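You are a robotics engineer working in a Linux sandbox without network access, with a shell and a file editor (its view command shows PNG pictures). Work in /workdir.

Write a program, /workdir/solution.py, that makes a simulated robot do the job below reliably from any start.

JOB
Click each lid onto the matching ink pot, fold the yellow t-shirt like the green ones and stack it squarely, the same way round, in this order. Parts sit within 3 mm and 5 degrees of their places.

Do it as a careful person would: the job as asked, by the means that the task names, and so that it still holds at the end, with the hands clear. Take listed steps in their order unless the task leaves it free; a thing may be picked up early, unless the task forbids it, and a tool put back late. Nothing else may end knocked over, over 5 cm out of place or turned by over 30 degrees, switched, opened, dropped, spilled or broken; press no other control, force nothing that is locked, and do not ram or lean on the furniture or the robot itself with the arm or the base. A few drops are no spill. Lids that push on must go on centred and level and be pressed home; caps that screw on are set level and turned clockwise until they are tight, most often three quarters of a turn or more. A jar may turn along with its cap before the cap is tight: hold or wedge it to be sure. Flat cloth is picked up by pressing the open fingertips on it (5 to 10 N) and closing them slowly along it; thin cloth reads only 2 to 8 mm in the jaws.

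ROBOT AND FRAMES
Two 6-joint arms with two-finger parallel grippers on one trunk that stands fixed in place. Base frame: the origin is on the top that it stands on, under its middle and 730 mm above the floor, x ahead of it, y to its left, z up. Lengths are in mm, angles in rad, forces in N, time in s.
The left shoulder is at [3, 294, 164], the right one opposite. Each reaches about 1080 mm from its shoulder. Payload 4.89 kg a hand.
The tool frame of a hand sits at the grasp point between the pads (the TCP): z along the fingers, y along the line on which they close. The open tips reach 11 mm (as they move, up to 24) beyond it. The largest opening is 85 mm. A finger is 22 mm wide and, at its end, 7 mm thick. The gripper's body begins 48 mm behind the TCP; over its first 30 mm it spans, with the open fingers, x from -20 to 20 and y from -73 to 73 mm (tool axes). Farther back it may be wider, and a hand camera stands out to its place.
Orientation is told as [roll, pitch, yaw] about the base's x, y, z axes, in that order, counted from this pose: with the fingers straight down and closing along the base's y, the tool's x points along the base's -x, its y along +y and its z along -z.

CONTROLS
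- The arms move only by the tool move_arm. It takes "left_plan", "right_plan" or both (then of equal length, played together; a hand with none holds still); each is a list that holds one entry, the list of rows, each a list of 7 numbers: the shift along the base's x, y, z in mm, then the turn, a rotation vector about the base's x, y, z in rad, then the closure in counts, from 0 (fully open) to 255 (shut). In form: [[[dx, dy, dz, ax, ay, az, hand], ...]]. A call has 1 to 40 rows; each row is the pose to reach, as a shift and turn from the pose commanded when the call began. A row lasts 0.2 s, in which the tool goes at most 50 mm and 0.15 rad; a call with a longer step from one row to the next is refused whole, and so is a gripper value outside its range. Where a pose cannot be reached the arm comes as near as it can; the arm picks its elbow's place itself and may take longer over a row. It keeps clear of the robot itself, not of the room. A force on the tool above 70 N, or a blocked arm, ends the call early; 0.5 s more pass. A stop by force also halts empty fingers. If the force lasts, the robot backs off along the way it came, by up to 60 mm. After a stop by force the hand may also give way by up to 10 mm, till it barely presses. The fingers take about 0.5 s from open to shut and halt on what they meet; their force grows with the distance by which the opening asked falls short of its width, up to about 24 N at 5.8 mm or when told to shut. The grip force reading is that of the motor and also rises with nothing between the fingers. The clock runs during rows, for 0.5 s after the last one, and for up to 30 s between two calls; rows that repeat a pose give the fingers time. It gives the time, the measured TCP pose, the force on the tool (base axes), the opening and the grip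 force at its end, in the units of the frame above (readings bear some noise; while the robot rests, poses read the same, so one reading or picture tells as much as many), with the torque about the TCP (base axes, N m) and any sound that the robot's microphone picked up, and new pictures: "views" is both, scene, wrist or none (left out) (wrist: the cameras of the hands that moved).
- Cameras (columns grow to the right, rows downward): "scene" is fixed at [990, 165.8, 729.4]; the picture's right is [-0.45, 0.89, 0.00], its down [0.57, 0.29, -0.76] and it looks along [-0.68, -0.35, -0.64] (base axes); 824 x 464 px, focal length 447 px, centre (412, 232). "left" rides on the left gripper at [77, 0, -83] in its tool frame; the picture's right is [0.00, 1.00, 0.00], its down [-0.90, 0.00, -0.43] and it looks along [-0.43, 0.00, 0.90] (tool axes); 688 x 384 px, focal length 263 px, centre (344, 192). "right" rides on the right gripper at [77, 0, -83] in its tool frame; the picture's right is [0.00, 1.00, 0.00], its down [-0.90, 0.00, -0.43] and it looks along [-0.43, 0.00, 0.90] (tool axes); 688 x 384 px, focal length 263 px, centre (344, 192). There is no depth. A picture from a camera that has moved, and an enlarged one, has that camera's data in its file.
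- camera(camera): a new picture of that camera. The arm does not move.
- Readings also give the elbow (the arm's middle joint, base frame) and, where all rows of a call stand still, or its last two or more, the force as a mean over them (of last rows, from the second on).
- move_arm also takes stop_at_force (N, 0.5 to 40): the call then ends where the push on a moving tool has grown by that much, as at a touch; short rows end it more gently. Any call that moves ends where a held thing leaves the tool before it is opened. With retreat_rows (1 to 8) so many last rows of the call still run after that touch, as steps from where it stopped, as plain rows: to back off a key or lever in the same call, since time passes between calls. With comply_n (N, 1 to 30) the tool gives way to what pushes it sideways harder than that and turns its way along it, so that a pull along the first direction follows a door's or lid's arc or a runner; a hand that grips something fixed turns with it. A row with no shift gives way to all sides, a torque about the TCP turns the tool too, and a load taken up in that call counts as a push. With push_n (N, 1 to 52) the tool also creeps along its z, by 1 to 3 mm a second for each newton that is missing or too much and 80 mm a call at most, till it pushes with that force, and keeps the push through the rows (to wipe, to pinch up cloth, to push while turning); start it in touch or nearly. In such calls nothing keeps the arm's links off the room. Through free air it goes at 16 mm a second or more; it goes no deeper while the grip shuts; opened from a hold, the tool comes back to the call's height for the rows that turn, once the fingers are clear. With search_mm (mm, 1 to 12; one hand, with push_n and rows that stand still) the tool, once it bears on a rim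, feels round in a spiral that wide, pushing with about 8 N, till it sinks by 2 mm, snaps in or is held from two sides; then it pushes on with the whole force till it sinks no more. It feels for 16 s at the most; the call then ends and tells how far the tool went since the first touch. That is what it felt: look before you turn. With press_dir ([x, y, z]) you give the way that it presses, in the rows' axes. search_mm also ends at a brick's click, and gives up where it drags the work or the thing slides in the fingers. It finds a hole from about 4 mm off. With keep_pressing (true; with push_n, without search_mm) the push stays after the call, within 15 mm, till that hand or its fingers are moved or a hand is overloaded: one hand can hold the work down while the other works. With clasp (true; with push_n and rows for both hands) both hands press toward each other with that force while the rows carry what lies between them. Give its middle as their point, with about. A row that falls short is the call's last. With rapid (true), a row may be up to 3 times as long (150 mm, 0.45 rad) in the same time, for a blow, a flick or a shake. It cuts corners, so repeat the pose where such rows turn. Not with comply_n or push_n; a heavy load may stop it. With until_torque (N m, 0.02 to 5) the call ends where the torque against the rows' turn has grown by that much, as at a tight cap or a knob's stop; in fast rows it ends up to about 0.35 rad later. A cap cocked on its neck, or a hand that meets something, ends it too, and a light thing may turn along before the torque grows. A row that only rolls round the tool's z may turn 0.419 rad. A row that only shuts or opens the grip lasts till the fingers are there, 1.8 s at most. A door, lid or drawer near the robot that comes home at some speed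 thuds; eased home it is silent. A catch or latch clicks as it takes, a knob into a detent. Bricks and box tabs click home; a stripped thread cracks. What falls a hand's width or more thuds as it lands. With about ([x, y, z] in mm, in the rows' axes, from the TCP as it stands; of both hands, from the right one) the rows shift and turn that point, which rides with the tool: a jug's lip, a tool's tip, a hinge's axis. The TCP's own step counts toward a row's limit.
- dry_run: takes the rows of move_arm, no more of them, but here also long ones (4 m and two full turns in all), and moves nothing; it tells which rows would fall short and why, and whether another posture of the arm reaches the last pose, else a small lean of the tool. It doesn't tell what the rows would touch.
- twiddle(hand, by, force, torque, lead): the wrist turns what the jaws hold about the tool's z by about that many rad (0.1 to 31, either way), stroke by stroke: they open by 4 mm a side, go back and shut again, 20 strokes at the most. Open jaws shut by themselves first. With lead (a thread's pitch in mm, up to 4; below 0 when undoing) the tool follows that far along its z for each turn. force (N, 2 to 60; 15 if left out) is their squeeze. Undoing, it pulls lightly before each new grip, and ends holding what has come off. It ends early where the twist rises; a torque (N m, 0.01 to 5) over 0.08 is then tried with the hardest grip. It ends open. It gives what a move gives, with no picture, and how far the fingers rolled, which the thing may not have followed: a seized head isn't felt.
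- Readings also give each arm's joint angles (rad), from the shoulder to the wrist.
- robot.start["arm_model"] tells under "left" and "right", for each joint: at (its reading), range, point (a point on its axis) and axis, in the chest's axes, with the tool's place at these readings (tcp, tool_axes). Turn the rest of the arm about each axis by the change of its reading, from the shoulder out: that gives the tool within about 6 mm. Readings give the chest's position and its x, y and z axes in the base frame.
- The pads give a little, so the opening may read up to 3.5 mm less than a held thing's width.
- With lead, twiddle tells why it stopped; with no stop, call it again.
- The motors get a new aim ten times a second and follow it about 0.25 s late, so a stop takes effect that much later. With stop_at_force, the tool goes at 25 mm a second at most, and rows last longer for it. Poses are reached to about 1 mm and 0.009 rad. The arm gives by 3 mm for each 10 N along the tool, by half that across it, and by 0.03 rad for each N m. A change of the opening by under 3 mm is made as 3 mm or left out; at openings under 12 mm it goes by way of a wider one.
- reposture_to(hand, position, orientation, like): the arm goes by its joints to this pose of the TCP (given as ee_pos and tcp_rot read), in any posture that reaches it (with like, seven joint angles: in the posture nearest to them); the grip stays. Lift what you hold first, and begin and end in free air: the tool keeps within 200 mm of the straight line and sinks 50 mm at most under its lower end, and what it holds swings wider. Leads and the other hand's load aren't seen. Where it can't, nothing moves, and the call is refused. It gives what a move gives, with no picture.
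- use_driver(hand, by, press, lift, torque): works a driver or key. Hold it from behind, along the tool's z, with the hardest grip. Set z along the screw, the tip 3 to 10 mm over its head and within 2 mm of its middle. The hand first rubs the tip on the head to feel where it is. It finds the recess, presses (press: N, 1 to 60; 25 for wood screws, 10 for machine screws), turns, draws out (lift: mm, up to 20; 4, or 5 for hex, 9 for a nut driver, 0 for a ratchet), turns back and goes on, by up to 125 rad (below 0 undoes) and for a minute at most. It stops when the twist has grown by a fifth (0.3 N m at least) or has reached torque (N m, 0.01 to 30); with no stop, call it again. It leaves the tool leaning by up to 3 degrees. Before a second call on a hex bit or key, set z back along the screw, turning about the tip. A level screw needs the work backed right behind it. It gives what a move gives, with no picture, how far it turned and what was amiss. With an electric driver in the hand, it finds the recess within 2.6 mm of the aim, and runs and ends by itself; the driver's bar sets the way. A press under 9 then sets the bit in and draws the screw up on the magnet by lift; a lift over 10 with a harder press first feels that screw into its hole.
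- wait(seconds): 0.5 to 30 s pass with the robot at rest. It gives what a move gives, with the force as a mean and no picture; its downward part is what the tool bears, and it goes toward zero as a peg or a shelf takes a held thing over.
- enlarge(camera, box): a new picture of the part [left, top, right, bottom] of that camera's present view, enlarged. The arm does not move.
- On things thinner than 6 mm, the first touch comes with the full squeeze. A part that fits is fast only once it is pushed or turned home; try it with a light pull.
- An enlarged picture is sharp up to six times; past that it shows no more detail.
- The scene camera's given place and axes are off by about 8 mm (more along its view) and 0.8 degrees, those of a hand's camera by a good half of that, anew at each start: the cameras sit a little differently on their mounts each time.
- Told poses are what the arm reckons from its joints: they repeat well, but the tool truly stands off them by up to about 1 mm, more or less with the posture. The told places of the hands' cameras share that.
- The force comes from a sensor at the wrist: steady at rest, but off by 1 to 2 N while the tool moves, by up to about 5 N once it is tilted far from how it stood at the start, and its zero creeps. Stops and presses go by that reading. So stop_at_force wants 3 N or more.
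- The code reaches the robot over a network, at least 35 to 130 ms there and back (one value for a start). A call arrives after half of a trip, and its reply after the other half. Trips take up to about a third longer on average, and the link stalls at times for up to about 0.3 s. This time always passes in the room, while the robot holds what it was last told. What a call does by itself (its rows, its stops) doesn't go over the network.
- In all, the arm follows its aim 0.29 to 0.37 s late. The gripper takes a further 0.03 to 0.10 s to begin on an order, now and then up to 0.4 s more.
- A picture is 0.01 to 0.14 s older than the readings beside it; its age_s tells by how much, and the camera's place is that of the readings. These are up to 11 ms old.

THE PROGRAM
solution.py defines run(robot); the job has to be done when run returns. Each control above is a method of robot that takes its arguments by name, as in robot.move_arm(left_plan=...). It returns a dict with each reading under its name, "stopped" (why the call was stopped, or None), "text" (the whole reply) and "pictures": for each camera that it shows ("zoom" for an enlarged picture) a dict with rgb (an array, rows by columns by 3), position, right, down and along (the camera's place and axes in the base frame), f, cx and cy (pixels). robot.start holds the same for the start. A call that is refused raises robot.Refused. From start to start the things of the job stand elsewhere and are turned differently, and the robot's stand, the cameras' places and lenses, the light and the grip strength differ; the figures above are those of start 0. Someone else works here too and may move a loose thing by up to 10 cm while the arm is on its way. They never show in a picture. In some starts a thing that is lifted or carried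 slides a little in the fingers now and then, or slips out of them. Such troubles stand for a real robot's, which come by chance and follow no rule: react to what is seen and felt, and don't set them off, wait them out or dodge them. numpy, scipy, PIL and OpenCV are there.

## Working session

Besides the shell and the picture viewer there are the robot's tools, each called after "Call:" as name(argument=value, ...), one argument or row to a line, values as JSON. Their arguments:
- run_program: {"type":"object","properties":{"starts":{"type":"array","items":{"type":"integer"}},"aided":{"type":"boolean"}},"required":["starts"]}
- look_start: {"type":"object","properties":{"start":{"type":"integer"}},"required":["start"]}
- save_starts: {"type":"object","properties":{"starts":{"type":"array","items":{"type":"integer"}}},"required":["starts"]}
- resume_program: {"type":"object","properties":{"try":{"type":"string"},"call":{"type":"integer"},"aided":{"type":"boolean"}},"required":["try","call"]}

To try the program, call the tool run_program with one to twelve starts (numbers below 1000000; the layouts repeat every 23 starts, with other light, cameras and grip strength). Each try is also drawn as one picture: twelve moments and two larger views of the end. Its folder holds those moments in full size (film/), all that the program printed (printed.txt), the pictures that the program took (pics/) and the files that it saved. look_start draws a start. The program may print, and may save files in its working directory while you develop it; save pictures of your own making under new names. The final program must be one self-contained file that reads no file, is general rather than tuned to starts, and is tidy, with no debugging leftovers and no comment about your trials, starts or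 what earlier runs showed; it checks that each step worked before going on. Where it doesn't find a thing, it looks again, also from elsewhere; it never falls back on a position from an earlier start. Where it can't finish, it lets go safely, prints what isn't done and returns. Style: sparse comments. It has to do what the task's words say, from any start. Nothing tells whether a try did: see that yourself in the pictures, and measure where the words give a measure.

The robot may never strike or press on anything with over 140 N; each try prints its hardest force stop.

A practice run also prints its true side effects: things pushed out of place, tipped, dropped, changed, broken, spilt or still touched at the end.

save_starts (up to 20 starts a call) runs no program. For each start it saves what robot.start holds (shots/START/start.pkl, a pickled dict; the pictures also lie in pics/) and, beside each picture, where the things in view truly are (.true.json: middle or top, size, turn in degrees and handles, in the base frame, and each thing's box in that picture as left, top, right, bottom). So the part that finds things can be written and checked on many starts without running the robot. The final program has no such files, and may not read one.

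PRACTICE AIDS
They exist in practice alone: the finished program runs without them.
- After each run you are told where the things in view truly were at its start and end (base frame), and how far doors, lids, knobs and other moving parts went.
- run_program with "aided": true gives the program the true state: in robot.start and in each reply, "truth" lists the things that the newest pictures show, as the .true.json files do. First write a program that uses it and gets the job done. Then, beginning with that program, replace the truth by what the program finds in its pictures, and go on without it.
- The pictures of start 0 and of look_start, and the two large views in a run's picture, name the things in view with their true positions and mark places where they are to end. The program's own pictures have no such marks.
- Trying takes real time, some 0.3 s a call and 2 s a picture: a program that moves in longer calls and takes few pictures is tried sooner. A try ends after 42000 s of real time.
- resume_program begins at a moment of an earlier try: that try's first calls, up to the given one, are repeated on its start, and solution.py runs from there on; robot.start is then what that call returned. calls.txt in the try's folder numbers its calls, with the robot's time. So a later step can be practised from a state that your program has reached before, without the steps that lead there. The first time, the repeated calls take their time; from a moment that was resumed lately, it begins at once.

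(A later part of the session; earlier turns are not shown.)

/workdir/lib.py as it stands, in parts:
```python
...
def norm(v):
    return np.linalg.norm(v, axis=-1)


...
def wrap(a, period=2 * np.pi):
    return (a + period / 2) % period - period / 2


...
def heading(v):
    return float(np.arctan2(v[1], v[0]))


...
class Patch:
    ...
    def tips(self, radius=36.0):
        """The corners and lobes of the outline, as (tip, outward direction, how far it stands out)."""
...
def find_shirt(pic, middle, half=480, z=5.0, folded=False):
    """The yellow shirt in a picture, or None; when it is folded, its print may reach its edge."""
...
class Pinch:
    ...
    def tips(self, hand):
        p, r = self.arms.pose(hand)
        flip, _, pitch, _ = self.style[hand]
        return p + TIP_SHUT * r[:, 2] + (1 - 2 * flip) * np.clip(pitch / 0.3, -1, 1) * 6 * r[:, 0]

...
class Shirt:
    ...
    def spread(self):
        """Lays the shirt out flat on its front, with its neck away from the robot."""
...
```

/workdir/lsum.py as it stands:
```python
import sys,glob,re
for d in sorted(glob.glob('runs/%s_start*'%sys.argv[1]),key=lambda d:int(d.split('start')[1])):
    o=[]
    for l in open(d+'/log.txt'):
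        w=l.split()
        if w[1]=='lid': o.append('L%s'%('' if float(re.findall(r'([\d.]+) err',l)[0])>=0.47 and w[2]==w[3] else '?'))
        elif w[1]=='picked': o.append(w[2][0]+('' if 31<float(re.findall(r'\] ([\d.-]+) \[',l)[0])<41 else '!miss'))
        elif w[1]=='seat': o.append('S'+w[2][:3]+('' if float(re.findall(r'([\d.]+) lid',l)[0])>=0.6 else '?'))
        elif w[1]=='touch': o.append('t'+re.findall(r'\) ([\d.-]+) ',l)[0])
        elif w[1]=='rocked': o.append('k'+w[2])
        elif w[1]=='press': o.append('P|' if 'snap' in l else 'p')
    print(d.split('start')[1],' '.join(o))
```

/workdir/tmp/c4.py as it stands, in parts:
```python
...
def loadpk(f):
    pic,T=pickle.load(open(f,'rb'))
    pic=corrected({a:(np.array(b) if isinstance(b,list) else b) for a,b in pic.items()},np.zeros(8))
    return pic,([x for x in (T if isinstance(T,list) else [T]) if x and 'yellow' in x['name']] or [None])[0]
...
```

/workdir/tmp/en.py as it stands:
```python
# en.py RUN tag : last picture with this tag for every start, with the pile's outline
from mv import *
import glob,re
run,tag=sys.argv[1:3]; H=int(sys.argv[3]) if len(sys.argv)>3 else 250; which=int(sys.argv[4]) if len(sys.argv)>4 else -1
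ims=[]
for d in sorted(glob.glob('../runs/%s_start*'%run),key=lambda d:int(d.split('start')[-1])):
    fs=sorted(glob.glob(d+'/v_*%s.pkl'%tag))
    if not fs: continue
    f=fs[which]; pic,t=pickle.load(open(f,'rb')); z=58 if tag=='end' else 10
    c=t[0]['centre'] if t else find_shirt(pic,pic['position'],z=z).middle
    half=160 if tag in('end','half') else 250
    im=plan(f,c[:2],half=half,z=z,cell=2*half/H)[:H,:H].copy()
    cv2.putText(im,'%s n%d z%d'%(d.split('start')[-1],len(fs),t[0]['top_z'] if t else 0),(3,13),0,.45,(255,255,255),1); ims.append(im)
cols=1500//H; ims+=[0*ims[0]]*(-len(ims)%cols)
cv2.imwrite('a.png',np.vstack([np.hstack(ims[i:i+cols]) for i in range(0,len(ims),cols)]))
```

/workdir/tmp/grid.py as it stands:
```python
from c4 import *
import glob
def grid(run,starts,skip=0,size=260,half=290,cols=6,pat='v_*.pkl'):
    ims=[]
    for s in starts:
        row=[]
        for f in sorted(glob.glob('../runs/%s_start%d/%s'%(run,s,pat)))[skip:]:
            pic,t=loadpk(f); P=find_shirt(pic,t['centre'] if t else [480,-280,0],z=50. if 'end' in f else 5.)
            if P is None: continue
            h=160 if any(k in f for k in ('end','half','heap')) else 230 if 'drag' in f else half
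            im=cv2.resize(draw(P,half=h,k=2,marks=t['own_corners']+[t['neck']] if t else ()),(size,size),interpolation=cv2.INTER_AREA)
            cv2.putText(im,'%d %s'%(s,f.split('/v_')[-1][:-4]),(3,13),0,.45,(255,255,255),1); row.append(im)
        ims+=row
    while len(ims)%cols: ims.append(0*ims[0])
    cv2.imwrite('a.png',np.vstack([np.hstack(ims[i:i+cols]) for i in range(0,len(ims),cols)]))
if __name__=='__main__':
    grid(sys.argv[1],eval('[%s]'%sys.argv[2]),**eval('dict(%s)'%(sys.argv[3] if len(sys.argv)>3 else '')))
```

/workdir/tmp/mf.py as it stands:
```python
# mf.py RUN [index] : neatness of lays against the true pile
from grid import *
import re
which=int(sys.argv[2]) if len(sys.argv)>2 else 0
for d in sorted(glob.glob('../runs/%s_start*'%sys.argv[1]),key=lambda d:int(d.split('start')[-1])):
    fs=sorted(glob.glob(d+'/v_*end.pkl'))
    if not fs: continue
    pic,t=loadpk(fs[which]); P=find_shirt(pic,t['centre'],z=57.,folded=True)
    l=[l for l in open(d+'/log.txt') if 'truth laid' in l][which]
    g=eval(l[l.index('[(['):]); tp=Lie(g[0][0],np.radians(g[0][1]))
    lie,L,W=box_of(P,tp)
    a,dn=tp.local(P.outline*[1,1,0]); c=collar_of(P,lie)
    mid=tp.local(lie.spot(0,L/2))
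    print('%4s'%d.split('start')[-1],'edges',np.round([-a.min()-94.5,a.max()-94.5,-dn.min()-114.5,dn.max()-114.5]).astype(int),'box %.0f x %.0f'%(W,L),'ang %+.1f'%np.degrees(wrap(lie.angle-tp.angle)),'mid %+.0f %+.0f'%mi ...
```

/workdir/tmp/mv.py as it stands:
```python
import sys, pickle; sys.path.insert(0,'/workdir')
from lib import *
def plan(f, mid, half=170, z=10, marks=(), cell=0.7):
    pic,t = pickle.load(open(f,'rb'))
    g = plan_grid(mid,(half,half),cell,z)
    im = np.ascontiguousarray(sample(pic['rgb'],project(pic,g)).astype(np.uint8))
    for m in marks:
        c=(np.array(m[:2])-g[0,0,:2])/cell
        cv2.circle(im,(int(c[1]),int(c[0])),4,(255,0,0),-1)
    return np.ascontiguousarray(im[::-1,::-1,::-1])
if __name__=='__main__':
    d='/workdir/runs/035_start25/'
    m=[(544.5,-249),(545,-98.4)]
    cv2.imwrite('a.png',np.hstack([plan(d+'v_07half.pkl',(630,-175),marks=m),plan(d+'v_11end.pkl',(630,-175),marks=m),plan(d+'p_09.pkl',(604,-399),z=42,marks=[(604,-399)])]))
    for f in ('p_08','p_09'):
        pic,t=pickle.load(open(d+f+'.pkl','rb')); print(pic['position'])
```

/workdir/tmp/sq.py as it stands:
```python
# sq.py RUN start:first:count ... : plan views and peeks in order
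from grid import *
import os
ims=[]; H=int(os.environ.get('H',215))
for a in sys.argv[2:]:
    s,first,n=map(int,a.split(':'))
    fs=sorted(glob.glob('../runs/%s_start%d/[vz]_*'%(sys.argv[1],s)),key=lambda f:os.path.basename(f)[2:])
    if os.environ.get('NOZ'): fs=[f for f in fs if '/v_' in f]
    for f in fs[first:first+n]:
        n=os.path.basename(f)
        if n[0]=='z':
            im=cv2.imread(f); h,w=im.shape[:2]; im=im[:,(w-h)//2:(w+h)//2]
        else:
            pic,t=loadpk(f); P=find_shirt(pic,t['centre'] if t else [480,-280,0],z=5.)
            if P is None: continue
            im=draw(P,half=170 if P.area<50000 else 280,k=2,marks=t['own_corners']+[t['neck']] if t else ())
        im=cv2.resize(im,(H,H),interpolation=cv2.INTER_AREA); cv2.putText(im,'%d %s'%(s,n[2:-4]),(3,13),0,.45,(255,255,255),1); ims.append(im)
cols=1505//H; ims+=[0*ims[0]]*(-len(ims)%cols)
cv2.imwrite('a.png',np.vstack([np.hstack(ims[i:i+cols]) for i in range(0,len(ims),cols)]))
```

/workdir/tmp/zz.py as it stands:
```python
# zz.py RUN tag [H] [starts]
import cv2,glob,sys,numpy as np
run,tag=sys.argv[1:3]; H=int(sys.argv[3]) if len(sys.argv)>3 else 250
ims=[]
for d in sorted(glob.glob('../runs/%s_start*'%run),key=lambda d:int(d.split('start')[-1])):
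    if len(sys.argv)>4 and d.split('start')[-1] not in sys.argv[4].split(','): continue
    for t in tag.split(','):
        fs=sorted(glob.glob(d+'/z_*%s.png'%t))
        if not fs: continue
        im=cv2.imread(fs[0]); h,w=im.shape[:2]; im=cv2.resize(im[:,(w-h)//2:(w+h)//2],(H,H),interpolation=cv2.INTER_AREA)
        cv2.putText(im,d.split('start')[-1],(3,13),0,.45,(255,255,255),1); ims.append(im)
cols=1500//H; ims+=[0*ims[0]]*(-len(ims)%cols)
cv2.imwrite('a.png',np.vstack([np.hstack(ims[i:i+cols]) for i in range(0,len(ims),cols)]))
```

```bash
cd /workdir/tmp; python sm.py 044 | cut -c1-330; python mf.py 044 -1 | grep -v "^collar"; python en.py 044 end 300 -1; sed -i "s/        w=l.split()/        w=l.split()+['','']/" ../lsum.py; cd ..; python lsum.py 044
```

```text
139 (276) B- 4.0 B- 7.9/7.9 spa445 dra260 4.0/2.5 B.99:13/5 3.6/2.9 3.2/2.9 bul5 st440x178 2.9/3.6 bu215x182 sh-89,13 sh30,198 7.2/8.3 bu221x187 M0.28/0.40 sh-33,-186 sh92,-16 bu222x187 (3350)
140 (265) B- 4.8 B- 8.4/4.5 spa446 dra255 3.1/2.8 B.0:8/2 3.1/2.8 3.1/2.8 bul1 st442x178 2.8/2.8 bu218x185 sh-60,-1 sh-4,160 6.4/6.7 bu218x184 M0.34/0.42 sh1,-154 sh62,0 bu219x182 (2970)
143 (305) B- 6.5 B- 4.7/3.9 spa446 dra260 2.3/2.9 B.0:15/3 for74 3.9/2.9 B.0:11/5 4.4/3.1 2.3/2.9 bul6 st440x180 2.3/3.6 bu218x191 sh-82,87 7.5/7.5 bu223x194 M0.29/0.20 sh79,-86 bu225x193 (3398)
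144 (282) B- 3.5 B- 4.8/4.8 spa447 dra248 2.9/2.6 B.95:160/4 for190 2.6/2.9 B.99:14/5 3.2/2.9 3.8/3.2 bul3 st434x187 2.9/4.8 STOP: bu216x188 sh-89,-10 sh-25,219 7.7/6.7 bu220x192 M0.33/0.30 sh18,-208 sh93,8 bu218x190 (3409)
148 (266) B- 3.2 B- 8.1/6.9 spa446 dra240 3.7/2.8 B.99:15/4 4.4/3.7 3.7/3.7 bul11 st430x176 <run_path>.Unfinished: the shirt's hem is out of reach (2072)
152 (309) B- 4.4 B- 6.8/6.0 spa446 dra241 3.2/2.4 B.98:14/4 3.2/3.2 2.8/2.0 bul1 st440x185 7.6/3.2 bu217x190 sh-119,-14 sh-24,198 7.2/7.6 bu222x188 M0.21/0.36 sh20,-193 sh122,13 bu219x188 (3291)
153 (366) B- 4.1 B- 8.1/4.9 spa446 dra260 3.5/3.5 B.97:12/6 for70 2.4/2.4 B.0:7/5 4.3/2.7 2.7/3.5 bul1 st444x179 4.3/3.2 bu225x186 sh-42,42 8.1/7.3 bu219x192 M0.33/0.34 sh38,-40 bu221x192 (3495)
155 (342) B- 2.4 B- 4.8/6.8 spa445 dra260 3.3/2.4 B.97:11/4 3.5/5.5 3.3/3.3 bul4 st433x183 2.9/2.9 bu223x198 sh-150,4 sh4,180 6.8/5.9 bu226x197 M0.69/0.68 sh-6,-176 sh148,-5 bu224x196 (3269)
156 (281) B- 4.0 B- 7.2/4.0 spa446 dra260 7.9/1.9 B.97:143/4 for173 2.4/2.9 B.99:17/4 3.1/5.2 3.1/3.1 bul5 st435x188 1.6/7.9 bu219x190 sh-150,-0 sh0,240 6.5/6.0 bu226x200 M0.62/0.45 sh-0,-236 sh134,0 bu227x199 (3662)
157 (373) B- 4.4 B- 7.2/6.4 spa447 dra254 4.0/2.8 B.0:13/5 4.0/3.2 2.8/3.6 bul5 st434x168 3.6/2.0 bu217x181 sh-19,199 8.4/7.2 bu224x181 M0.43/0.32 sh17,-192 bu224x181 (3527)
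159 (284) B- 3.5 B- 8.4/6.3 spa446 dra245 2.4/3.1 B.94:142/4 for172 3.5/2.4 B.98:11/5 3.1/3.8 B.99:10/6 4.5/3.1 3.8/3.1 bul3 st433x165 2.4/3.8 STOP: bu213x169 sh-120,3 sh6,220 7.3/7.3 bu224x177 M0.18/0.62 sh-8,-216 sh121,-4 bu224x175 (3531)
160 (323) B- 4.8 B- 8.5/8.5 STOP: LOST B- 2.5 B- 3.2/8.8 STOP: spa441 dra260 7.2/2.0 B- 3.2/3.2 STOP: spa448 B- 7.5/3.5 STOP:stops so far: 1', 'stopped in row 12 (left hand): the arm was blocke spa390 B.96:162/14 dra166 3.2/2.5 B.0:151/15 dra65 4.0 B.0:147/14 for132 4.0/3.5 <run_path>.Unfinished: the shirt could not be spread ou
 139 edges [ 8 -1 -1 -5] box 189 x 221 ang -1.2 mid -5 -3 true -3 +7 out 5 collar 8 top 79.0
 140 edges [-1  5  4 -4] box 185 x 218 ang -4.4 mid +0 -6 true +2 +1 out 4 collar 4 top 75.0
 143 edges [ 3  5  3 -9] box 194 x 223 ang -0.9 mid -0 -7 true +0 +4 out 2 collar 2 top 71.0
 144 edges [10  0 -2 -3] box 192 x 220 ang +2.6 mid -6 -4 true -5 +6 out 1 collar 4 top 78.0
 152 edges [ 6  0 -2 -2] box 188 x 223 ang -0.3 mid -3 -2 true -2 +6 out 4 collar -8 top 73.0
 153 edges [ 8  4 -3 -3] box 193 x 221 ang -2.0 mid -4 -3 true -2 +9 out 4 collar -10 top 72.0
 155 edges [-1 20  0 -1] box 197 x 225 ang -2.8 mid +6 -2 true +3 +8 out 10 collar -12 top 84.0
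 156 edges [ 6 13 -1  0] box 201 x 226 ang -0.7 mid +1 -3 true +2 +5 out 6 collar 0 top 77.0
 157 edges [ 8 -8  1  2] box 181 x 225 ang +5.0 mid -9 -1 true -8 +8 out 4 collar 0 top 79.0
 159 edges [-3  4 -5  4] box 176 x 225 ang -2.1 mid +1 +1 true +2 +14 out 8 collar -22 top 78.0
139 L r Sbla t6.5 k0.3 P| L r Spur t0.5 P| L r Sred t0.8 P| L r Sblu t0.2 P| L L r Sgre t1.9 P|
140 L l Sbla t0.7 P| L l Spur t0.6 P| L l Sred t0.7 P| L l Sblu t5.8 k0.6 P| L l Sgre t7.3 k0.6 P|
143 L r Sbla t-2.8 P| L? L L r Spur t-1.4 P| L L l Sred t0.5 P| L l Sblu t1.0 P| L L L l Sgre t1.6 P|
144 L l Sbla t8.8 k1.9 P| L l Spur t2.3 k2.1 P| L l Sred t1.3 P| L L l Sblu t7.5 k2.0 P| L l Sgre t1.9 P|
148 L r Sbla t1.4 P| L r Spur t1.7 P| L r Sred t1.7 P| L r!miss L? L L L L r Sblu t1.5 P| L r Sgre t1.2 P|
152 L r Sgre t3.6 k3.0 t2.7 k0.9 P| L r Sblu t0.5 P| L L L r!miss L? L L r Sred t1.6 P| L r Spur t5.6 k-0.1 P| L r Sbla t7.0 k-0.2 P|
153 L r!miss L r!miss L r Sbla t-0.5 P| L r Spur t0.4 P| L r Sred L r Sred t0.1 P| L r Sblu t5.8 k0.6 P| L r Sgre t3.4 k-1.6 P|
155 L L r Sbla t3.6 k2.2 P| L r Spur t2.9 k2.3 P| L L r Sred t2.9 k1.9 P| L r Sblu t9.2 k2.2 P| L L r Sgre t5.6 k1.0 P|
156 L l Sgre t1.0 P| L l Sblu t1.2 P| L l Sred t1.3 P| L l Spur t9.3 k2.2 P| L l Sbla t2.2 k2.0 P|
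157 L? L? L L r Sbla t3.6 k2.9 t8.9 k2.2 P| L r Spur t0.9 P| L L r Sred t0.8 P| L L r Sblu t2.3 k1.4 P| L L r!miss L? L L r Sgre t-0.9 P|
159 L l Sbla t3.8 k2.3 P| L l Spur t-1.0 P| L L l Sred t0.1 P| L L l Sblu t-0.2 P| L L L l Sgre t7.3 k0.8 P|
160 L L L r Sgre t0.4 P| L L l L L l Sblu t1.4 P| L l Sred t0.4 P| L l Spur t1.1 P| L l Sbla t0.9 P|
```

View /workdir/tmp/a.png

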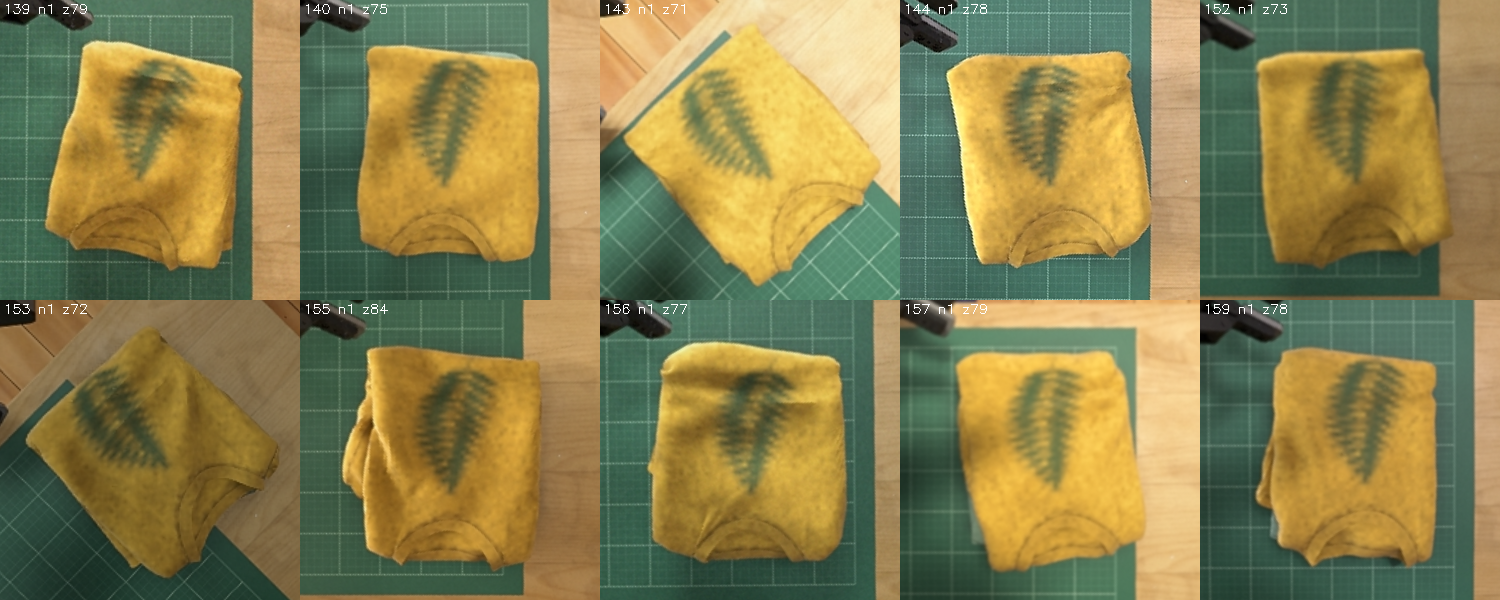

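```bash
cd /workdir/tmp && grep -v "^\[[0-9]*\] \(lid\|seat\|touch\|press\|picked\|rocked\|study\|move\)" ../runs/044_start148/log.txt | cut -c1-330 | head -40; NOZ=1 H=250 python sq.py 044 160:0:12 148:0:6
```

```text
[266] table [ 374.7 -266.     0. ] 0.0 550.0 442.0000305175781 222.00001525878906 253.00001525878906
[270] pile 0.83 [ 469.7 -608. ] 0.9 [([473.0, -608.0], 2.0), ([475.0, -612.0], 0.0)]
[475] goals [(np.float64(16.6), array([ 586.5, -209.5]), 173), (np.float64(17.3), array([ 582.2, -232.7]), 166), (np.float64(18.4), array([ 575.1, -275.2]), 159), (np.float64(18.7), array([ 532.2, -232.7]), 166), (np.float64(20.7), array([ 597.9, -196. ]), 180), (np.float64(28.5), array([ 525.1, -275.2]), 159), (np.float64(65.9)
[494] look 2 spread t=228 0.0 {'top_z': 111.0, 'own_corners': [[104.0, -652.0, 1.0], [168.0, -644.0, 1.0], [234.0, -629.0, 1.0], [95.0, -708.0, 1.0]], 'lies_open': 0.18, 'neck': [195.0, -650.0, 40.0]}
[495] body 0.43 [inf inf] 0.0 196 26660.0 [-189.4 -526.9] 148
[495] ready 0.20013379717128438
[566] pinch {'right': (array([0., 0., 0., 1.]), array([ 235.5, -638.8,    6.7]), 3.2)} []
[650] look 3 spread t=246 0.0 {'top_z': 55.0, 'own_corners': [[149.0, -642.0, 2.0], [224.0, -557.0, 2.0], [377.0, -367.0, 1.0], [264.0, -641.0, 1.0]], 'lies_open': 0.31, 'neck': [348.0, -424.0, 26.0]}
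[650] body 0.68 [inf inf] 0.0 86 44176.0 [ -84.2 -432.4] 168
[650] pair ['cuff2:15', 'cuff3:38'] apart 337
[651] ready 17.518575162121447
[817] pinch {'left': (array([0. , 0.3, 0.3, 1. ]), array([ 375. , -363.4,    2.9]), 8.1), 'right': (array([ 0. ,  0. , -0.3,  1. ]), array([ 274.8, -655.9,    3.8]), 6.9)} []
[954] span 446.4755749729936 447.0
[1108] look 5 T t=290 0.0 {'top_z': 35.0, 'own_corners': [[367.0, -333.0, 5.0], [385.0, -57.0, 2.0], [609.0, 34.0, 6.0], [562.0, -387.0, 1.0]], 'lies_open': 0.66, 'neck': [646.0, -175.0, -31.0]}
[1108] draw 240.41944646194702 [178.9 213.3]
[1109] ready 4.778940556664316
[1315] pinch {'right': (array([0. , 0. , 0.6, 0. ]), array([ 394.7, -308.6,    1.8]), 3.7), 'left': (array([0. , 0. , 0.3, 0. ]), array([388.2, -74.3,   1.7]), 2.8)} []
[1477] look 6 spread t=312 0.0 {'top_z': 25.0, 'own_corners': [[118.0, -308.0, 4.0], [164.0, -23.0, 2.0], [469.0, 20.0, 6.0], [439.0, -421.0, 10.0]], 'lies_open': 0.94, 'neck': [543.0, -200.0, 2.0]}
[1477] body 0.99 [15.  4.] 0.0 456 139232.0 [ 550.8 -198.4] -4
[1491] ready 2.7157182081684654
[1571] pinch {'right': (array([1., 0., 0., 1.]), array([468.8,  -0.9,   2. ]), 4.4), 'left': (array([0. , 0. , 0.6, 0.5]), array([171.8, -40.2,   1.9]), 3.7)} []
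[1730] look 7 side t=356 0.0 {'top_z': 37.0, 'own_corners': [[118.0, -311.0, 5.0], [171.0, -144.0, 27.0], [447.0, -205.0, 21.0], [439.0, -421.0, 10.0]], 'lies_open': 0.7, 'neck': [541.0, -198.0, 2.0]}
[1741] ready 7.18069207966244
[1919] pinch {'right': (array([ 0. , -0.3, -0.3,  1. ]), array([ 427.8, -393.3,    2.7]), 3.7), 'left': (array([ 1. , -0.3, -0.3,  1. ]), array([ 235.7, -302.5,    2.9]), 3.7)} []
[2058] look 8 side t=413 0.0 {'top_z': 37.0, 'own_corners': [[127.0, -283.0, 14.0], [171.0, -144.0, 27.0], [441.0, -203.0, 20.0], [439.0, -154.0, 28.0]], 'lies_open': 0.49, 'neck': [535.0, -206.0, 2.0]}
[2058] bulge 10.759123075752129 98.82209835398199 432.3207540629831 176.1259505564597
[2058] ready inf
[2058] strip 430.483468504032 176.1259505564597 {1: (np.float64(98.24670645682855), np.float64(434.94104264263194)), -1: (np.float64(-83.4677513295415), np.float64(415.4588250949525))}
[2065] ready inf
[2065] Traceback (most recent call last):
  File "solution.py", line 2258, in attempt
    step(*args)
    ~~~~^^^^^^^
  File "solution.py", line 2230, in put_away
    if self.fold_half(self.fold_sides(body), body.lie):
       ~~~~~~~~~~~~~~^^^^^^^^^^^^^^^^^^^^^^^^^^^^^^^^^
  File "solution.py", line 2075, in fold_half
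    raise Unfinished("the shirt's hem is out of reach")
<run_path>.Unfinished: the shirt's hem is out of reach
```

View /workdir/tmp/a.png

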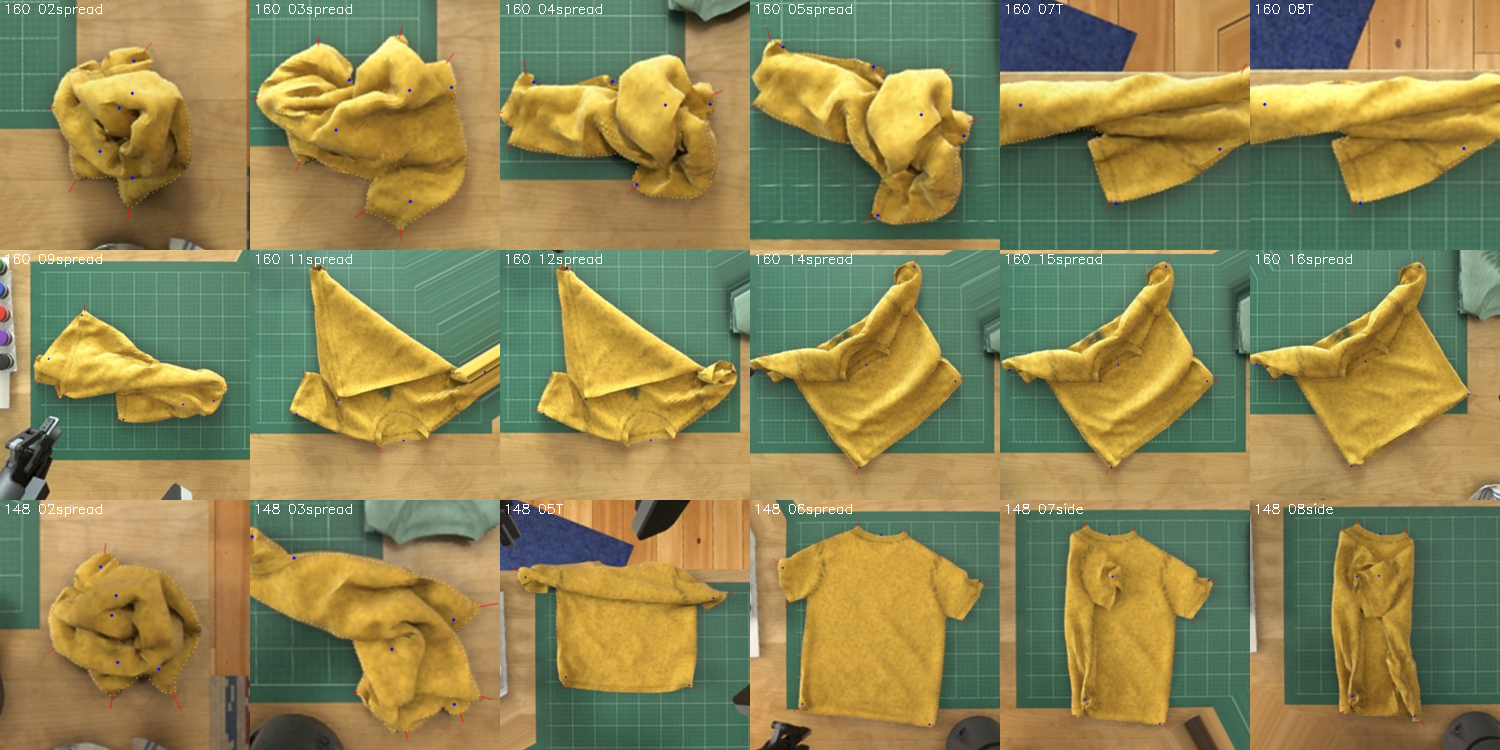

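```bash
cd /workdir/tmp && grep -v "^\[[0-9]*\] \(lid\|seat\|touch\|press\|picked\|rocked\|study\|goals\)" ../runs/044_start160/log.txt | sed 's/array//g; s/  */ /g' | cut -c1-420 | head -75
```

```text
[323] table [ 575.8 -262.5 0. ] 0.0 549.9998779296875 443.9999694824219 221.99998474121094 252.99998474121094
[331] pile 0.83 [ 669. -603.] 3.5 [([671.0, -604.0], 5.0), ([670.0, -610.0], 2.0)]
[419] look 2 spread t=250 0.0 {'top_z': 111.0, 'own_corners': [[319.0, -577.0, 1.0], [378.0, -603.0, 1.0], [442.0, -623.0, 1.0], [283.0, -621.0, 1.0]], 'lies_open': 0.19, 'neck': [398.0, -621.0, 40.0]}
[420] body 0.42 [inf inf] 0.0 66 26664.0 [ 9.4 -698.7] -152
[420] ready 0.13111120860540568
[510] pinch {'right': (([0., 0., 0., 1.]), ([ 372.6, -528.4, 7.1]), 4.8)} []
[568] move True {'right': (([ 411.3, -310.2, 12.7]), 4.8, ([-0.5, -1.3, 0.2]))} []
[589] look 3 spread t=266 0.0 {'top_z': 68.0, 'own_corners': [[372.0, -406.0, 4.0], [440.0, -424.0, 2.0], [430.0, -563.0, 8.0], [275.0, -507.0, 1.0]], 'lies_open': 0.32, 'neck': [426.0, -506.0, 23.0]}
[590] body 0.56 [inf inf] 20.0 113 45520.0 [ 658.6 -672.1] -40
[590] pair ['hem0:112', 'cuff2:32'] apart 258
[592] ready 10.381780668048888
[813] pinch {'left': (([1. , 0. , 0.6, 0.5]), ([ 412.5, -311.4, 3. ]), 8.5), 'right': (([ 1. , 0. , -0.3, 0.5]), ([ 441.9, -548.5, 7.5]), 8.5)} []
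[896] move True {'left': (([468.3, -86.6, 356.8]), 7.5, ([ 0.6, 0.4, -1.1])), 'right': (([ 468.5, -313. , 356.6]), 4.8, ([ 0.1, -1.4, 0.3]))} []
[950] move False {'left': (([468.6, -51.4, 356.4]), 0.0, ([ 0.4, 0.9, -1. ])), 'right': (([ 468.9, -349.3, 355.5]), 4.8, ([ 0.6, -1.7, 0. ]))} ["stopped in row 10 (right hand): the force on the tool changed by as much as was asked; the commanded pose now lies on the row's line, as far along as "]
[950] note LOST
[1130] look 4 spread t=312 0.0 {'top_z': 83.0, 'own_corners': [[483.0, -338.0, 6.0], [484.0, -445.0, 10.0], [453.0, -578.0, 1.0], [344.0, -478.0, 3.0]], 'lies_open': 0.24, 'neck': [452.0, -517.0, 38.0]}
[1130] body 0.6 [inf inf] 0.0 263 34784.0 [ 55.6 -486.4] -168
[1130] pair ['cuff2:12', 'hem0:15'] apart 254
[1134] ready inf
[1134] ready 0.1251718171859537
[1373] pinch {'right': (([1., 0., 0., 1.]), ([ 485.4, -338.1, 5.3]), 2.5)} []
[1456] move True {'right': (([ 615.3, -222.6, 11.5]), 2.0, ([-0.5, -0.3, 0.1]))} []
[1494] look 5 spread t=335 0.0 {'top_z': 77.0, 'own_corners': [[614.0, -223.0, 2.0], [587.0, -346.0, 16.0], [493.0, -469.0, 1.0], [385.0, -352.0, 3.0]], 'lies_open': 0.28, 'neck': [522.0, -411.0, 31.0]}
[1494] body 0.66 [inf inf] 4.0 68 38916.0 [ 160.6 -240.6] 168
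[1494] pair ['hem0:14', 'cuff2:88'] apart 236
[1495] ready 10.48810023806847
[1801] pinch {'left': (([0. , 0. , 0.6, 0.5]), ([ 605.7, -209.5, 4.4]), 3.2), 'right': (([ 1. , 0. , -0.3, 0.5]), ([ 557.4, -432.1, 8.4]), 8.8)} []
[1894] move True {'left': (([468.6, -90.8, 356.6]), 2.8, ([ 0.7, 0.3, -0.8])), 'right': (([ 468.2, -308.1, 356. ]), 5.2, ([ 1., -1., 0.]))} []
[2013] move False {'left': (([468. , 21.4, 356.3]), 2.8, ([ 0.6, -2. , -1.1])), 'right': (([ 468.4, -420. , 355.3]), 5.2, ([0.5, 1.5, 0.3]))} ["stopped in row 24 (right hand): the force on the tool changed by as much as was asked; the commanded pose now lies on the row's line, as far along as "]
[2013] span 441.41525093500263 447.0
[2074] move True {'left': (([579.3, 15.1, 272.8]), 2.8, ([ 0.1, -0.4, -1.1])), 'right': (([ 578.9, -417. , 272.1]), 5.2, ([0.5, 0.4, 0.8]))} []
[2171] move True {'left': (([779.2, 15.7, 14.6]), 2.8, ([-0.2, -0.9, -0.6])), 'right': (([ 778.6, -416.9, 14.4]), 4.8, ([0.1, 0.1, 2.2]))} []
[2218] look 7 T t=382 76.0 {'top_z': 43.0, 'own_corners': [[792.0, -9.0, 6.0], [783.0, -73.0, 1.0], [723.0, -344.0, 1.0], [649.0, -203.0, 4.0]], 'lies_open': 0.3, 'neck': [761.0, -401.0, 9.0]}
[2221] look 8 T t=384 0.0 {'top_z': 43.0, 'own_corners': [[792.0, -9.0, 6.0], [783.0, -73.0, 1.0], [723.0, -344.0, 1.0], [649.0, -203.0, 4.0]], 'lies_open': 0.3, 'neck': [761.0, -401.0, 9.0]}
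[2221] draw 260.0 [ 4.8 14.8]
[2221] ready 0.511971067868445
[2310] pinch {'right': (([ 1. , 0. , -0.3, 0.5]), ([ 763.9, -382.5, 5.1]), 7.2), 'left': (([0. , 0. , 0.3, 1. ]), ([754.8, -63.5, 3.8]), 2.0)} []
[2399] move True {'right': (([ 498.9, -380.1, 8.4]), 6.8, ([ 0.7, 1.5, -1.3])), 'left': (([498.5, -65.2, 8.5]), 2.0, ([2.5, 0.1, 0.3]))} []
[2436] look 9 spread t=401 0.0 {'top_z': 44.0, 'own_corners': [[580.0, -28.0, 2.0], [678.0, -102.0, 12.0], [478.0, -329.0, 4.0], [444.0, -195.0, 2.0]], 'lies_open': 0.39, 'neck': [486.0, -398.0, 7.0]}
[2436] body 0.65 [inf inf] 0.0 396 55624.0 [241.4 9.5] 148
[2436] pair ['hem1:9', 'cuff3:7'] apart 254
[2439] ready 38.46635438089327
[2445] dry right hand would fall short: row 5 (row 5: the arm would meet the other arm; short by 60.0 mm and 0.157 rad; another posture of the arm reaches the last pose)
[2451] ready 43.026730312633454
[2455] dry right hand would fall short: row 5 (row 5: the arm would meet the other arm; short by 60.0 mm and 0.157 rad; another posture of the arm reaches the last pose)
[2460] ready 43.40601722314075
[2553] pinch {'left': (([1. , 0. , 0.3, 0. ]), ([ 671.2, -105.5, 1.2]), 3.2), 'right': (([1. , 0. , 0. , 0.5]), ([ 461.2, -203.6, 1.7]), 3.2)} []
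[2674] move True {'left': (([246.8, 11.1, 445.2]), 2.8, ([ 0.4, -0.2, -1. ])), 'right': (([ 130. , -183.2, 444.1]), 3.2, ([ 0.8, -0.8, 0. ]))} []
[2791] move False {'left': (([304.7, 107. , 445.6]), 2.8, ([-0.8, -0.6, -1. ])), 'right': (([ 73.4, -276.4, 444.6]), 3.2, ([0.7, 0.2, 0.2]))} ["right hand out of reach, approached as far as the arm can: row 23 (row 23: the arm can't take that pose from this posture; short by 3.0 mm and 0.0 rad"]
[2791] span 447.7324157270779 490
[2863] move True {'left': (([396.9, 45.6, 360.3]), 2.8, ([-0.4, 0.1, -0.7])), 'right': (([ 170.4, -331.4, 359.9]), 3.2, ([ 0.7, 0.1, -0.2]))} []
[3030] move True {'left': (([ 705.3, -140.4, 13.1]), 2.8, ([-0.4, -0.2, -0.2])), 'right': (([ 479. , -516.5, 11.3]), 3.2, ([ 0.5, -0.9, 1.2]))} []
[3076] look 11 spread t=462 66.0 {'top_z': 40.0, 'own_corners': [[427.0, -196.0, 19.0], [720.0, -154.0, 20.0], [395.0, -102.0, 1.0], [490.0, -524.0, 4.0]], 'lies_open': 0.62, 'neck': [336.0, -342.0, 2.0]}
[3079] look 12 spread t=464 0.0 {'top_z': 40.0, 'own_corners': [[427.0, -196.0, 19.0], [720.0, -154.0, 20.0], [395.0, -102.0, 1.0], [490.0, -524.0, 4.0]], 'lies_open': 0.62, 'neck': [336.0, -342.0, 2.0]}
[3080] body 0.69 [inf inf] 436.0 459 91500.0 [ 753.1 -391.1] -20
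[3080] pair ['cuff2:15', 'cuff3:16'] apart 440
[3084] ready 40.846406591426664
[3334] pinch {'left': (([0., 0., 0., 1.]), ([ 412.6, -111.1, 2.1]), 7.5), 'right': (([1. , 0. , 0.3, 1. ]), ([ 488. , -502.4, 2.2]), 3.5)} []
[3466] move True {'left': (([ 161. , -299.6, 444. ]), 4.0, ([-0.3, 0.4, -0.7])), 'right': (([ 316.5, -557.2, 446.4]), 3.2, ([ 0.2, 0. , -0.9]))} []
[3507] move False {'left': (([ 138. , -261.9, 443. ]), 4.0, ([-0.7, -0.2, -0.6])), 'right': (([ 339.4, -595.6, 446.4]), 3.2, ([-0.2, -0.2, -0.4]))} ['stops so far: 1', 'stopped in row 12 (left hand): the arm was blocked (arm near the other arm); the commanded pose is now the measured one']
[3507] span 389.7590214408025 490
[3562] move True {'left': (([ 235.5, -208.3, 359.6]), 4.0, ([-1.3, -0.8, -0.2])), 'right': (([ 431.8, -535.1, 361.6]), 3.2, ([-0.1, -0.4, -0.5]))} ['stops so far: 1']
[3651] move True {'left': (([544.1, -23. , 11.7]), 4.0, ([-1.9, 0. , -0.9])), 'right': (([ 740.5, -349.6, 13.1]), 3.2, ([ 0.2, -0.9, 1. ]))} ['stops so far: 1']
[3666] look 14 spread t=506 58.0 {'top_z': 46.0, 'own_corners': [[513.0, -455.0, 7.0], [320.0, -240.0, 8.0], [538.0, -12.0, 13.0], [769.0, -363.0, 24.0]], 'lies_open': 0.63, 'neck': [549.0, -256.0, 6.0]}
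[3668] look 15 spread t=508 0.0 {'top_z': 46.0, 'own_corners': [[513.0, -455.0, 7.0], [320.0, -240.0, 8.0], [538.0, -12.0, 13.0], [769.0, -363.0, 24.0]], 'lies_open': 0.63, 'neck': [549.0, -256.0, 6.0]}
[3668] body 0.96 [162. 14.] 56.0 431 90324.0 [ 769. -118.1] 33
[3668] draw 166.2766076876836 [381. 415.9]
[3671] ready 16.403591044101695
[3765] pinch {'left': (([ 0. , 0.3, 0.6, -0.5]), ([ 518. , -434.6, 2.3]), 3.2), 'right': (([0. , 0.3, 0.8, 0. ]), ([ 353.2, -239.6, 2.9]), 2.5)} ['stops so far: 1']
[3803] move True {'left': (([ 400.1, -513.1, 10. ]), 3.2, ([ 2.2, 1.3, -0.4])), 'right': (([ 259.5, -296.5, 9.8]), 2.5, ([ 0.8, 3.3, -2.6]))} ['stops so far: 1']
[3847] look 16 spread t=558 0.0 {'top_z': 46.0, 'own_corners': [[396.0, -544.0, 2.0], [235.0, -283.0, 8.0], [463.0, -70.0, 13.0], [681.0, -435.0, 24.0]], 'lies_open': 0.66, 'neck': [469.0, -314.0, 6.0]}
[3847] body 1.0 [151. 15.] 20.0 436 94936.0 [ 681.9 -187.1] 31
[3847] draw 64.74504870544592 [408.2 405.6]
[3847] ready inf
[3852] ready inf
```

```bash
cd /workdir/tmp && cat > ft.py <<'EOF'
from grid import *
import re
for d in sorted(glob.glob('../runs/03[78]_start*')+glob.glob('../runs/044_start*'),key=lambda d:int(d.split('start')[-1])%23):
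    fs=sorted(glob.glob(d+'/v_*spread.pkl'))
    if not fs: continue
    pic,t=loadpk(fs[0]); P=find_shirt(pic,t['centre'],z=12.)
    l=[l for l in open(d+'/log.txt') if '] table' in l][0]; ang=np.radians(float(l.split(']')[2].split()[0]))
    oc=np.array(t['own_corners']); e=heading(oc[2]-oc[3])
    print('%3s e%3.0f'%(d.split('start')[-1],np.degrees(wrap(e-ang))),' '.join('%s%4.0f:%3.0f:%2.0f'%('*' if norm((p-oc[2])[:2])<25 else ' ',np.degrees(wrap(heading(p-P.middle)-ang)),norm(p-P.middle),100*s) for p,o,s in sorted(P.tips(),key=lambda t:(heading(t[0]-P.middle)-e+1)%6.283)))
EOF
python ft.py
```

```text
 92 e 10 *  -5:102:15   149: 96:17  -165:110:23
115 e 11 *  -5:102:15   149: 97:18  -165:110:22
 93 e 37 *  21:101:15   116: 97:11   177: 96:17  -138:109:23
139 e 37 *  22:100:15   115: 98:11   177: 97:18  -139:109:23
 94 e 20 *   5:101:15   100: 95: 9   158: 94:15  -155:107:21
140 e 20 *   6:101:15   100: 96:10   160: 95:16  -155:110:22
 95 e 28 *  11:103:17   106: 97:10   169: 92:16  -145:110:22
118 e 28 *  11:101:16   105: 99:11   169: 95:17  -145:109:23
119 e 13 *  -1:102:16    95: 97: 9   152: 95:17  -162:109:22
 96 e 13 *  -3:100:15    91: 98:10   152: 95:16  -162:109:23
143 e 45 *  28:102:14  -174: 96:17  -130:111:23
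 98 e 25 *  10:103:15   104: 96:11   165: 94:16  -149:110:22
144 e 25 *   9:100:14   104: 96:10   163: 94:15  -152:106:21
 99 e  7 *  -7:103:15    84: 97:10   147: 96:17  -169:110:21
123 e 16 *   1:101:15    93: 97:10   156: 94:16  -158:109:21
124 e 27 *  13:102:15   106: 96:10   166: 95:17  -150:109:23
101 e 27 *  11:100:15   106: 97:10   165: 97:17  -150:108:23
102 e 30 *  13:102:16   108: 98: 9   170: 94:16  -144:110:23
148 e 30 *  16:100:14   108: 98:11   170: 97:18  -146:111:24
103 e 21 *   6:100:14   100: 98:10   161: 96:17  -154:110:23
127 e 19 *   4:102:15    98: 97:10   158: 92:15  -155:108:22
128 e 27 *  10:100:15   105: 98:11   168: 95:16  -148:110:23
152 e 18 *   4:101:14    98: 96: 9   156: 96:17  -158:110:22
130 e 35 *  20:103:15   114: 97: 9   174: 96:17  -139:111:23
153 e 35 *  22:100:15   175:100:19  -142:110:23
131 e 37 *  22:101:15   115: 98:11   177: 97:18  -137:111:24
155 e 26 *  11:101:16   105: 99:11   166: 96:16  -148:110:22
110 e 10 *  -6:103:16    87: 97:10   149: 95:16  -166:109:21
156 e 10 *  -7:102:17   149: 94:15  -164:109:20  -119:105: 9
157 e 11 *  -5:101:15   150: 94:15  -163:108:22
112 e  2 * -15:101:15    80: 97:10   143: 96:17  -173:112:23
135 e  2 * -13:102:16    82: 96:10   141: 96:16  -175:108:20  -123:103:10
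159 e 31 *  14:100:15   109: 98:10   172: 92:15  -142:111:24
160 e -1 * -15:101:15    76: 98:10   139: 96:18  -176:110:21
```

```bash
cd /workdir/tmp && python en.py 044 side 370 -1 && cp a.png b.png && python en.py 044 half 300 0 && python ms.py 044 2>&1 | cut -c1-200
```

```text
139 neck -0 L [85 87 87 90 89] R [-87 -86 -89 -93 -87] hands [[74, -76], [76, -75]] | neck -0 L [86 88 86 88] R [-90 -94 -95 -94]
140 neck 0 L [89 89 88 86 83] R [-87 -87 -88 -86 -83] hands [[66, -69], [76, -74]] | neck 0 L [96 92 94 96] R [-88 -90 -88 -91]
143 neck 0 L [84 90 91 91 85] R [-89 -87 -89 -88 -95] hands [[-75, 69], [-74, 75]] | neck 0 L [87 91 96 99] R [-97 -94 -96 -96]
144 neck -2 L [91 95 94 86 75] R [-95 -93 -94 -86 -79] hands [[61, -61], [73, -74]] | neck -2 L [92 90 92 95] R [-94 -94 -94 -95]
Traceback (most recent call last):
  File "/workdir/tmp/ms.py", line 13, in <module>
    log=open(d+'/log.txt').read().split('\n'); i=max(k for k,l in enumerate(log) if '] strip' in l); j=next(k for k in range(i,len(log)) if ' half ' in log[k])
                                                                                                       ~~~~^^^^^^^^^^^^^^^^^^^^^^^^^^^^^^^^^^^^^^^^^^^^^^^^^^^^
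StopIteration
```

View /workdir/tmp/b.png

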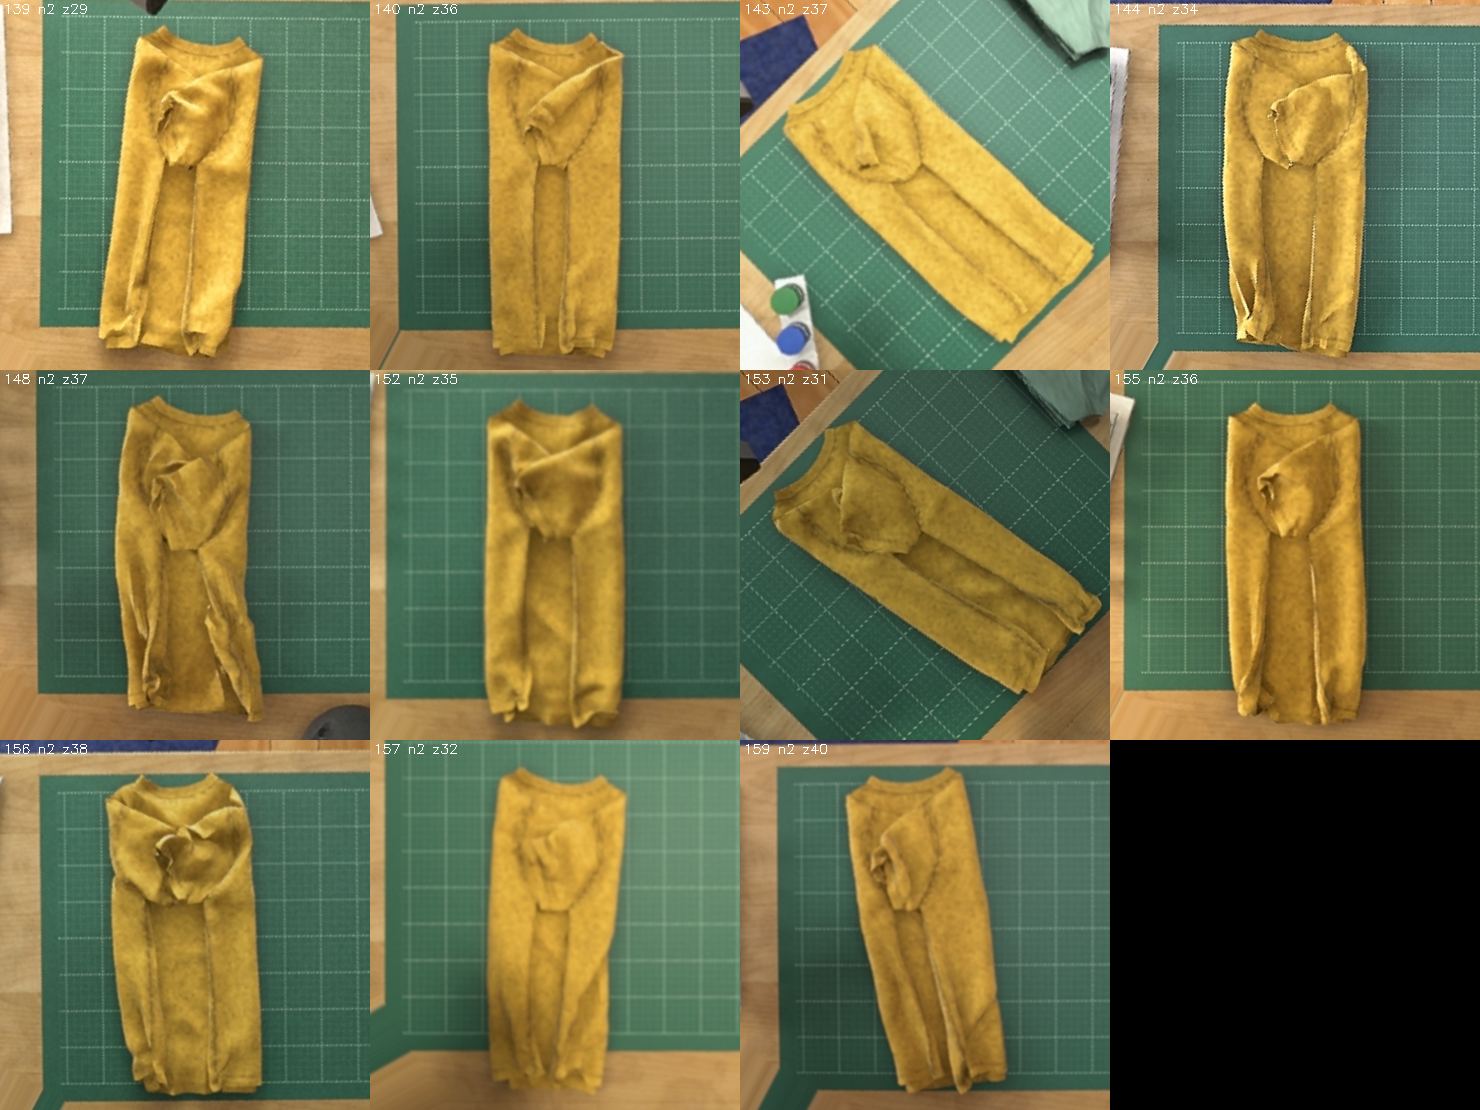

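View /workdir/tmp/a.png

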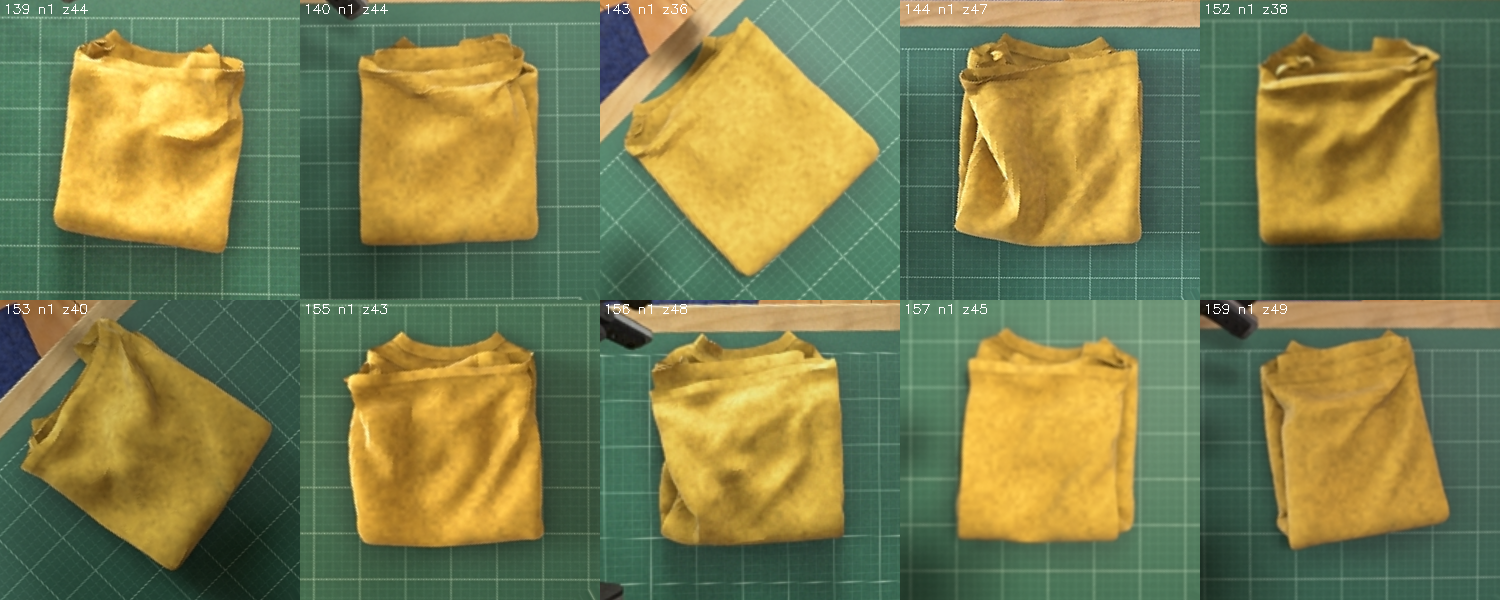

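```bash
cd /workdir/tmp && python zz.py 044 carry 370
```

```text
(no output)
```

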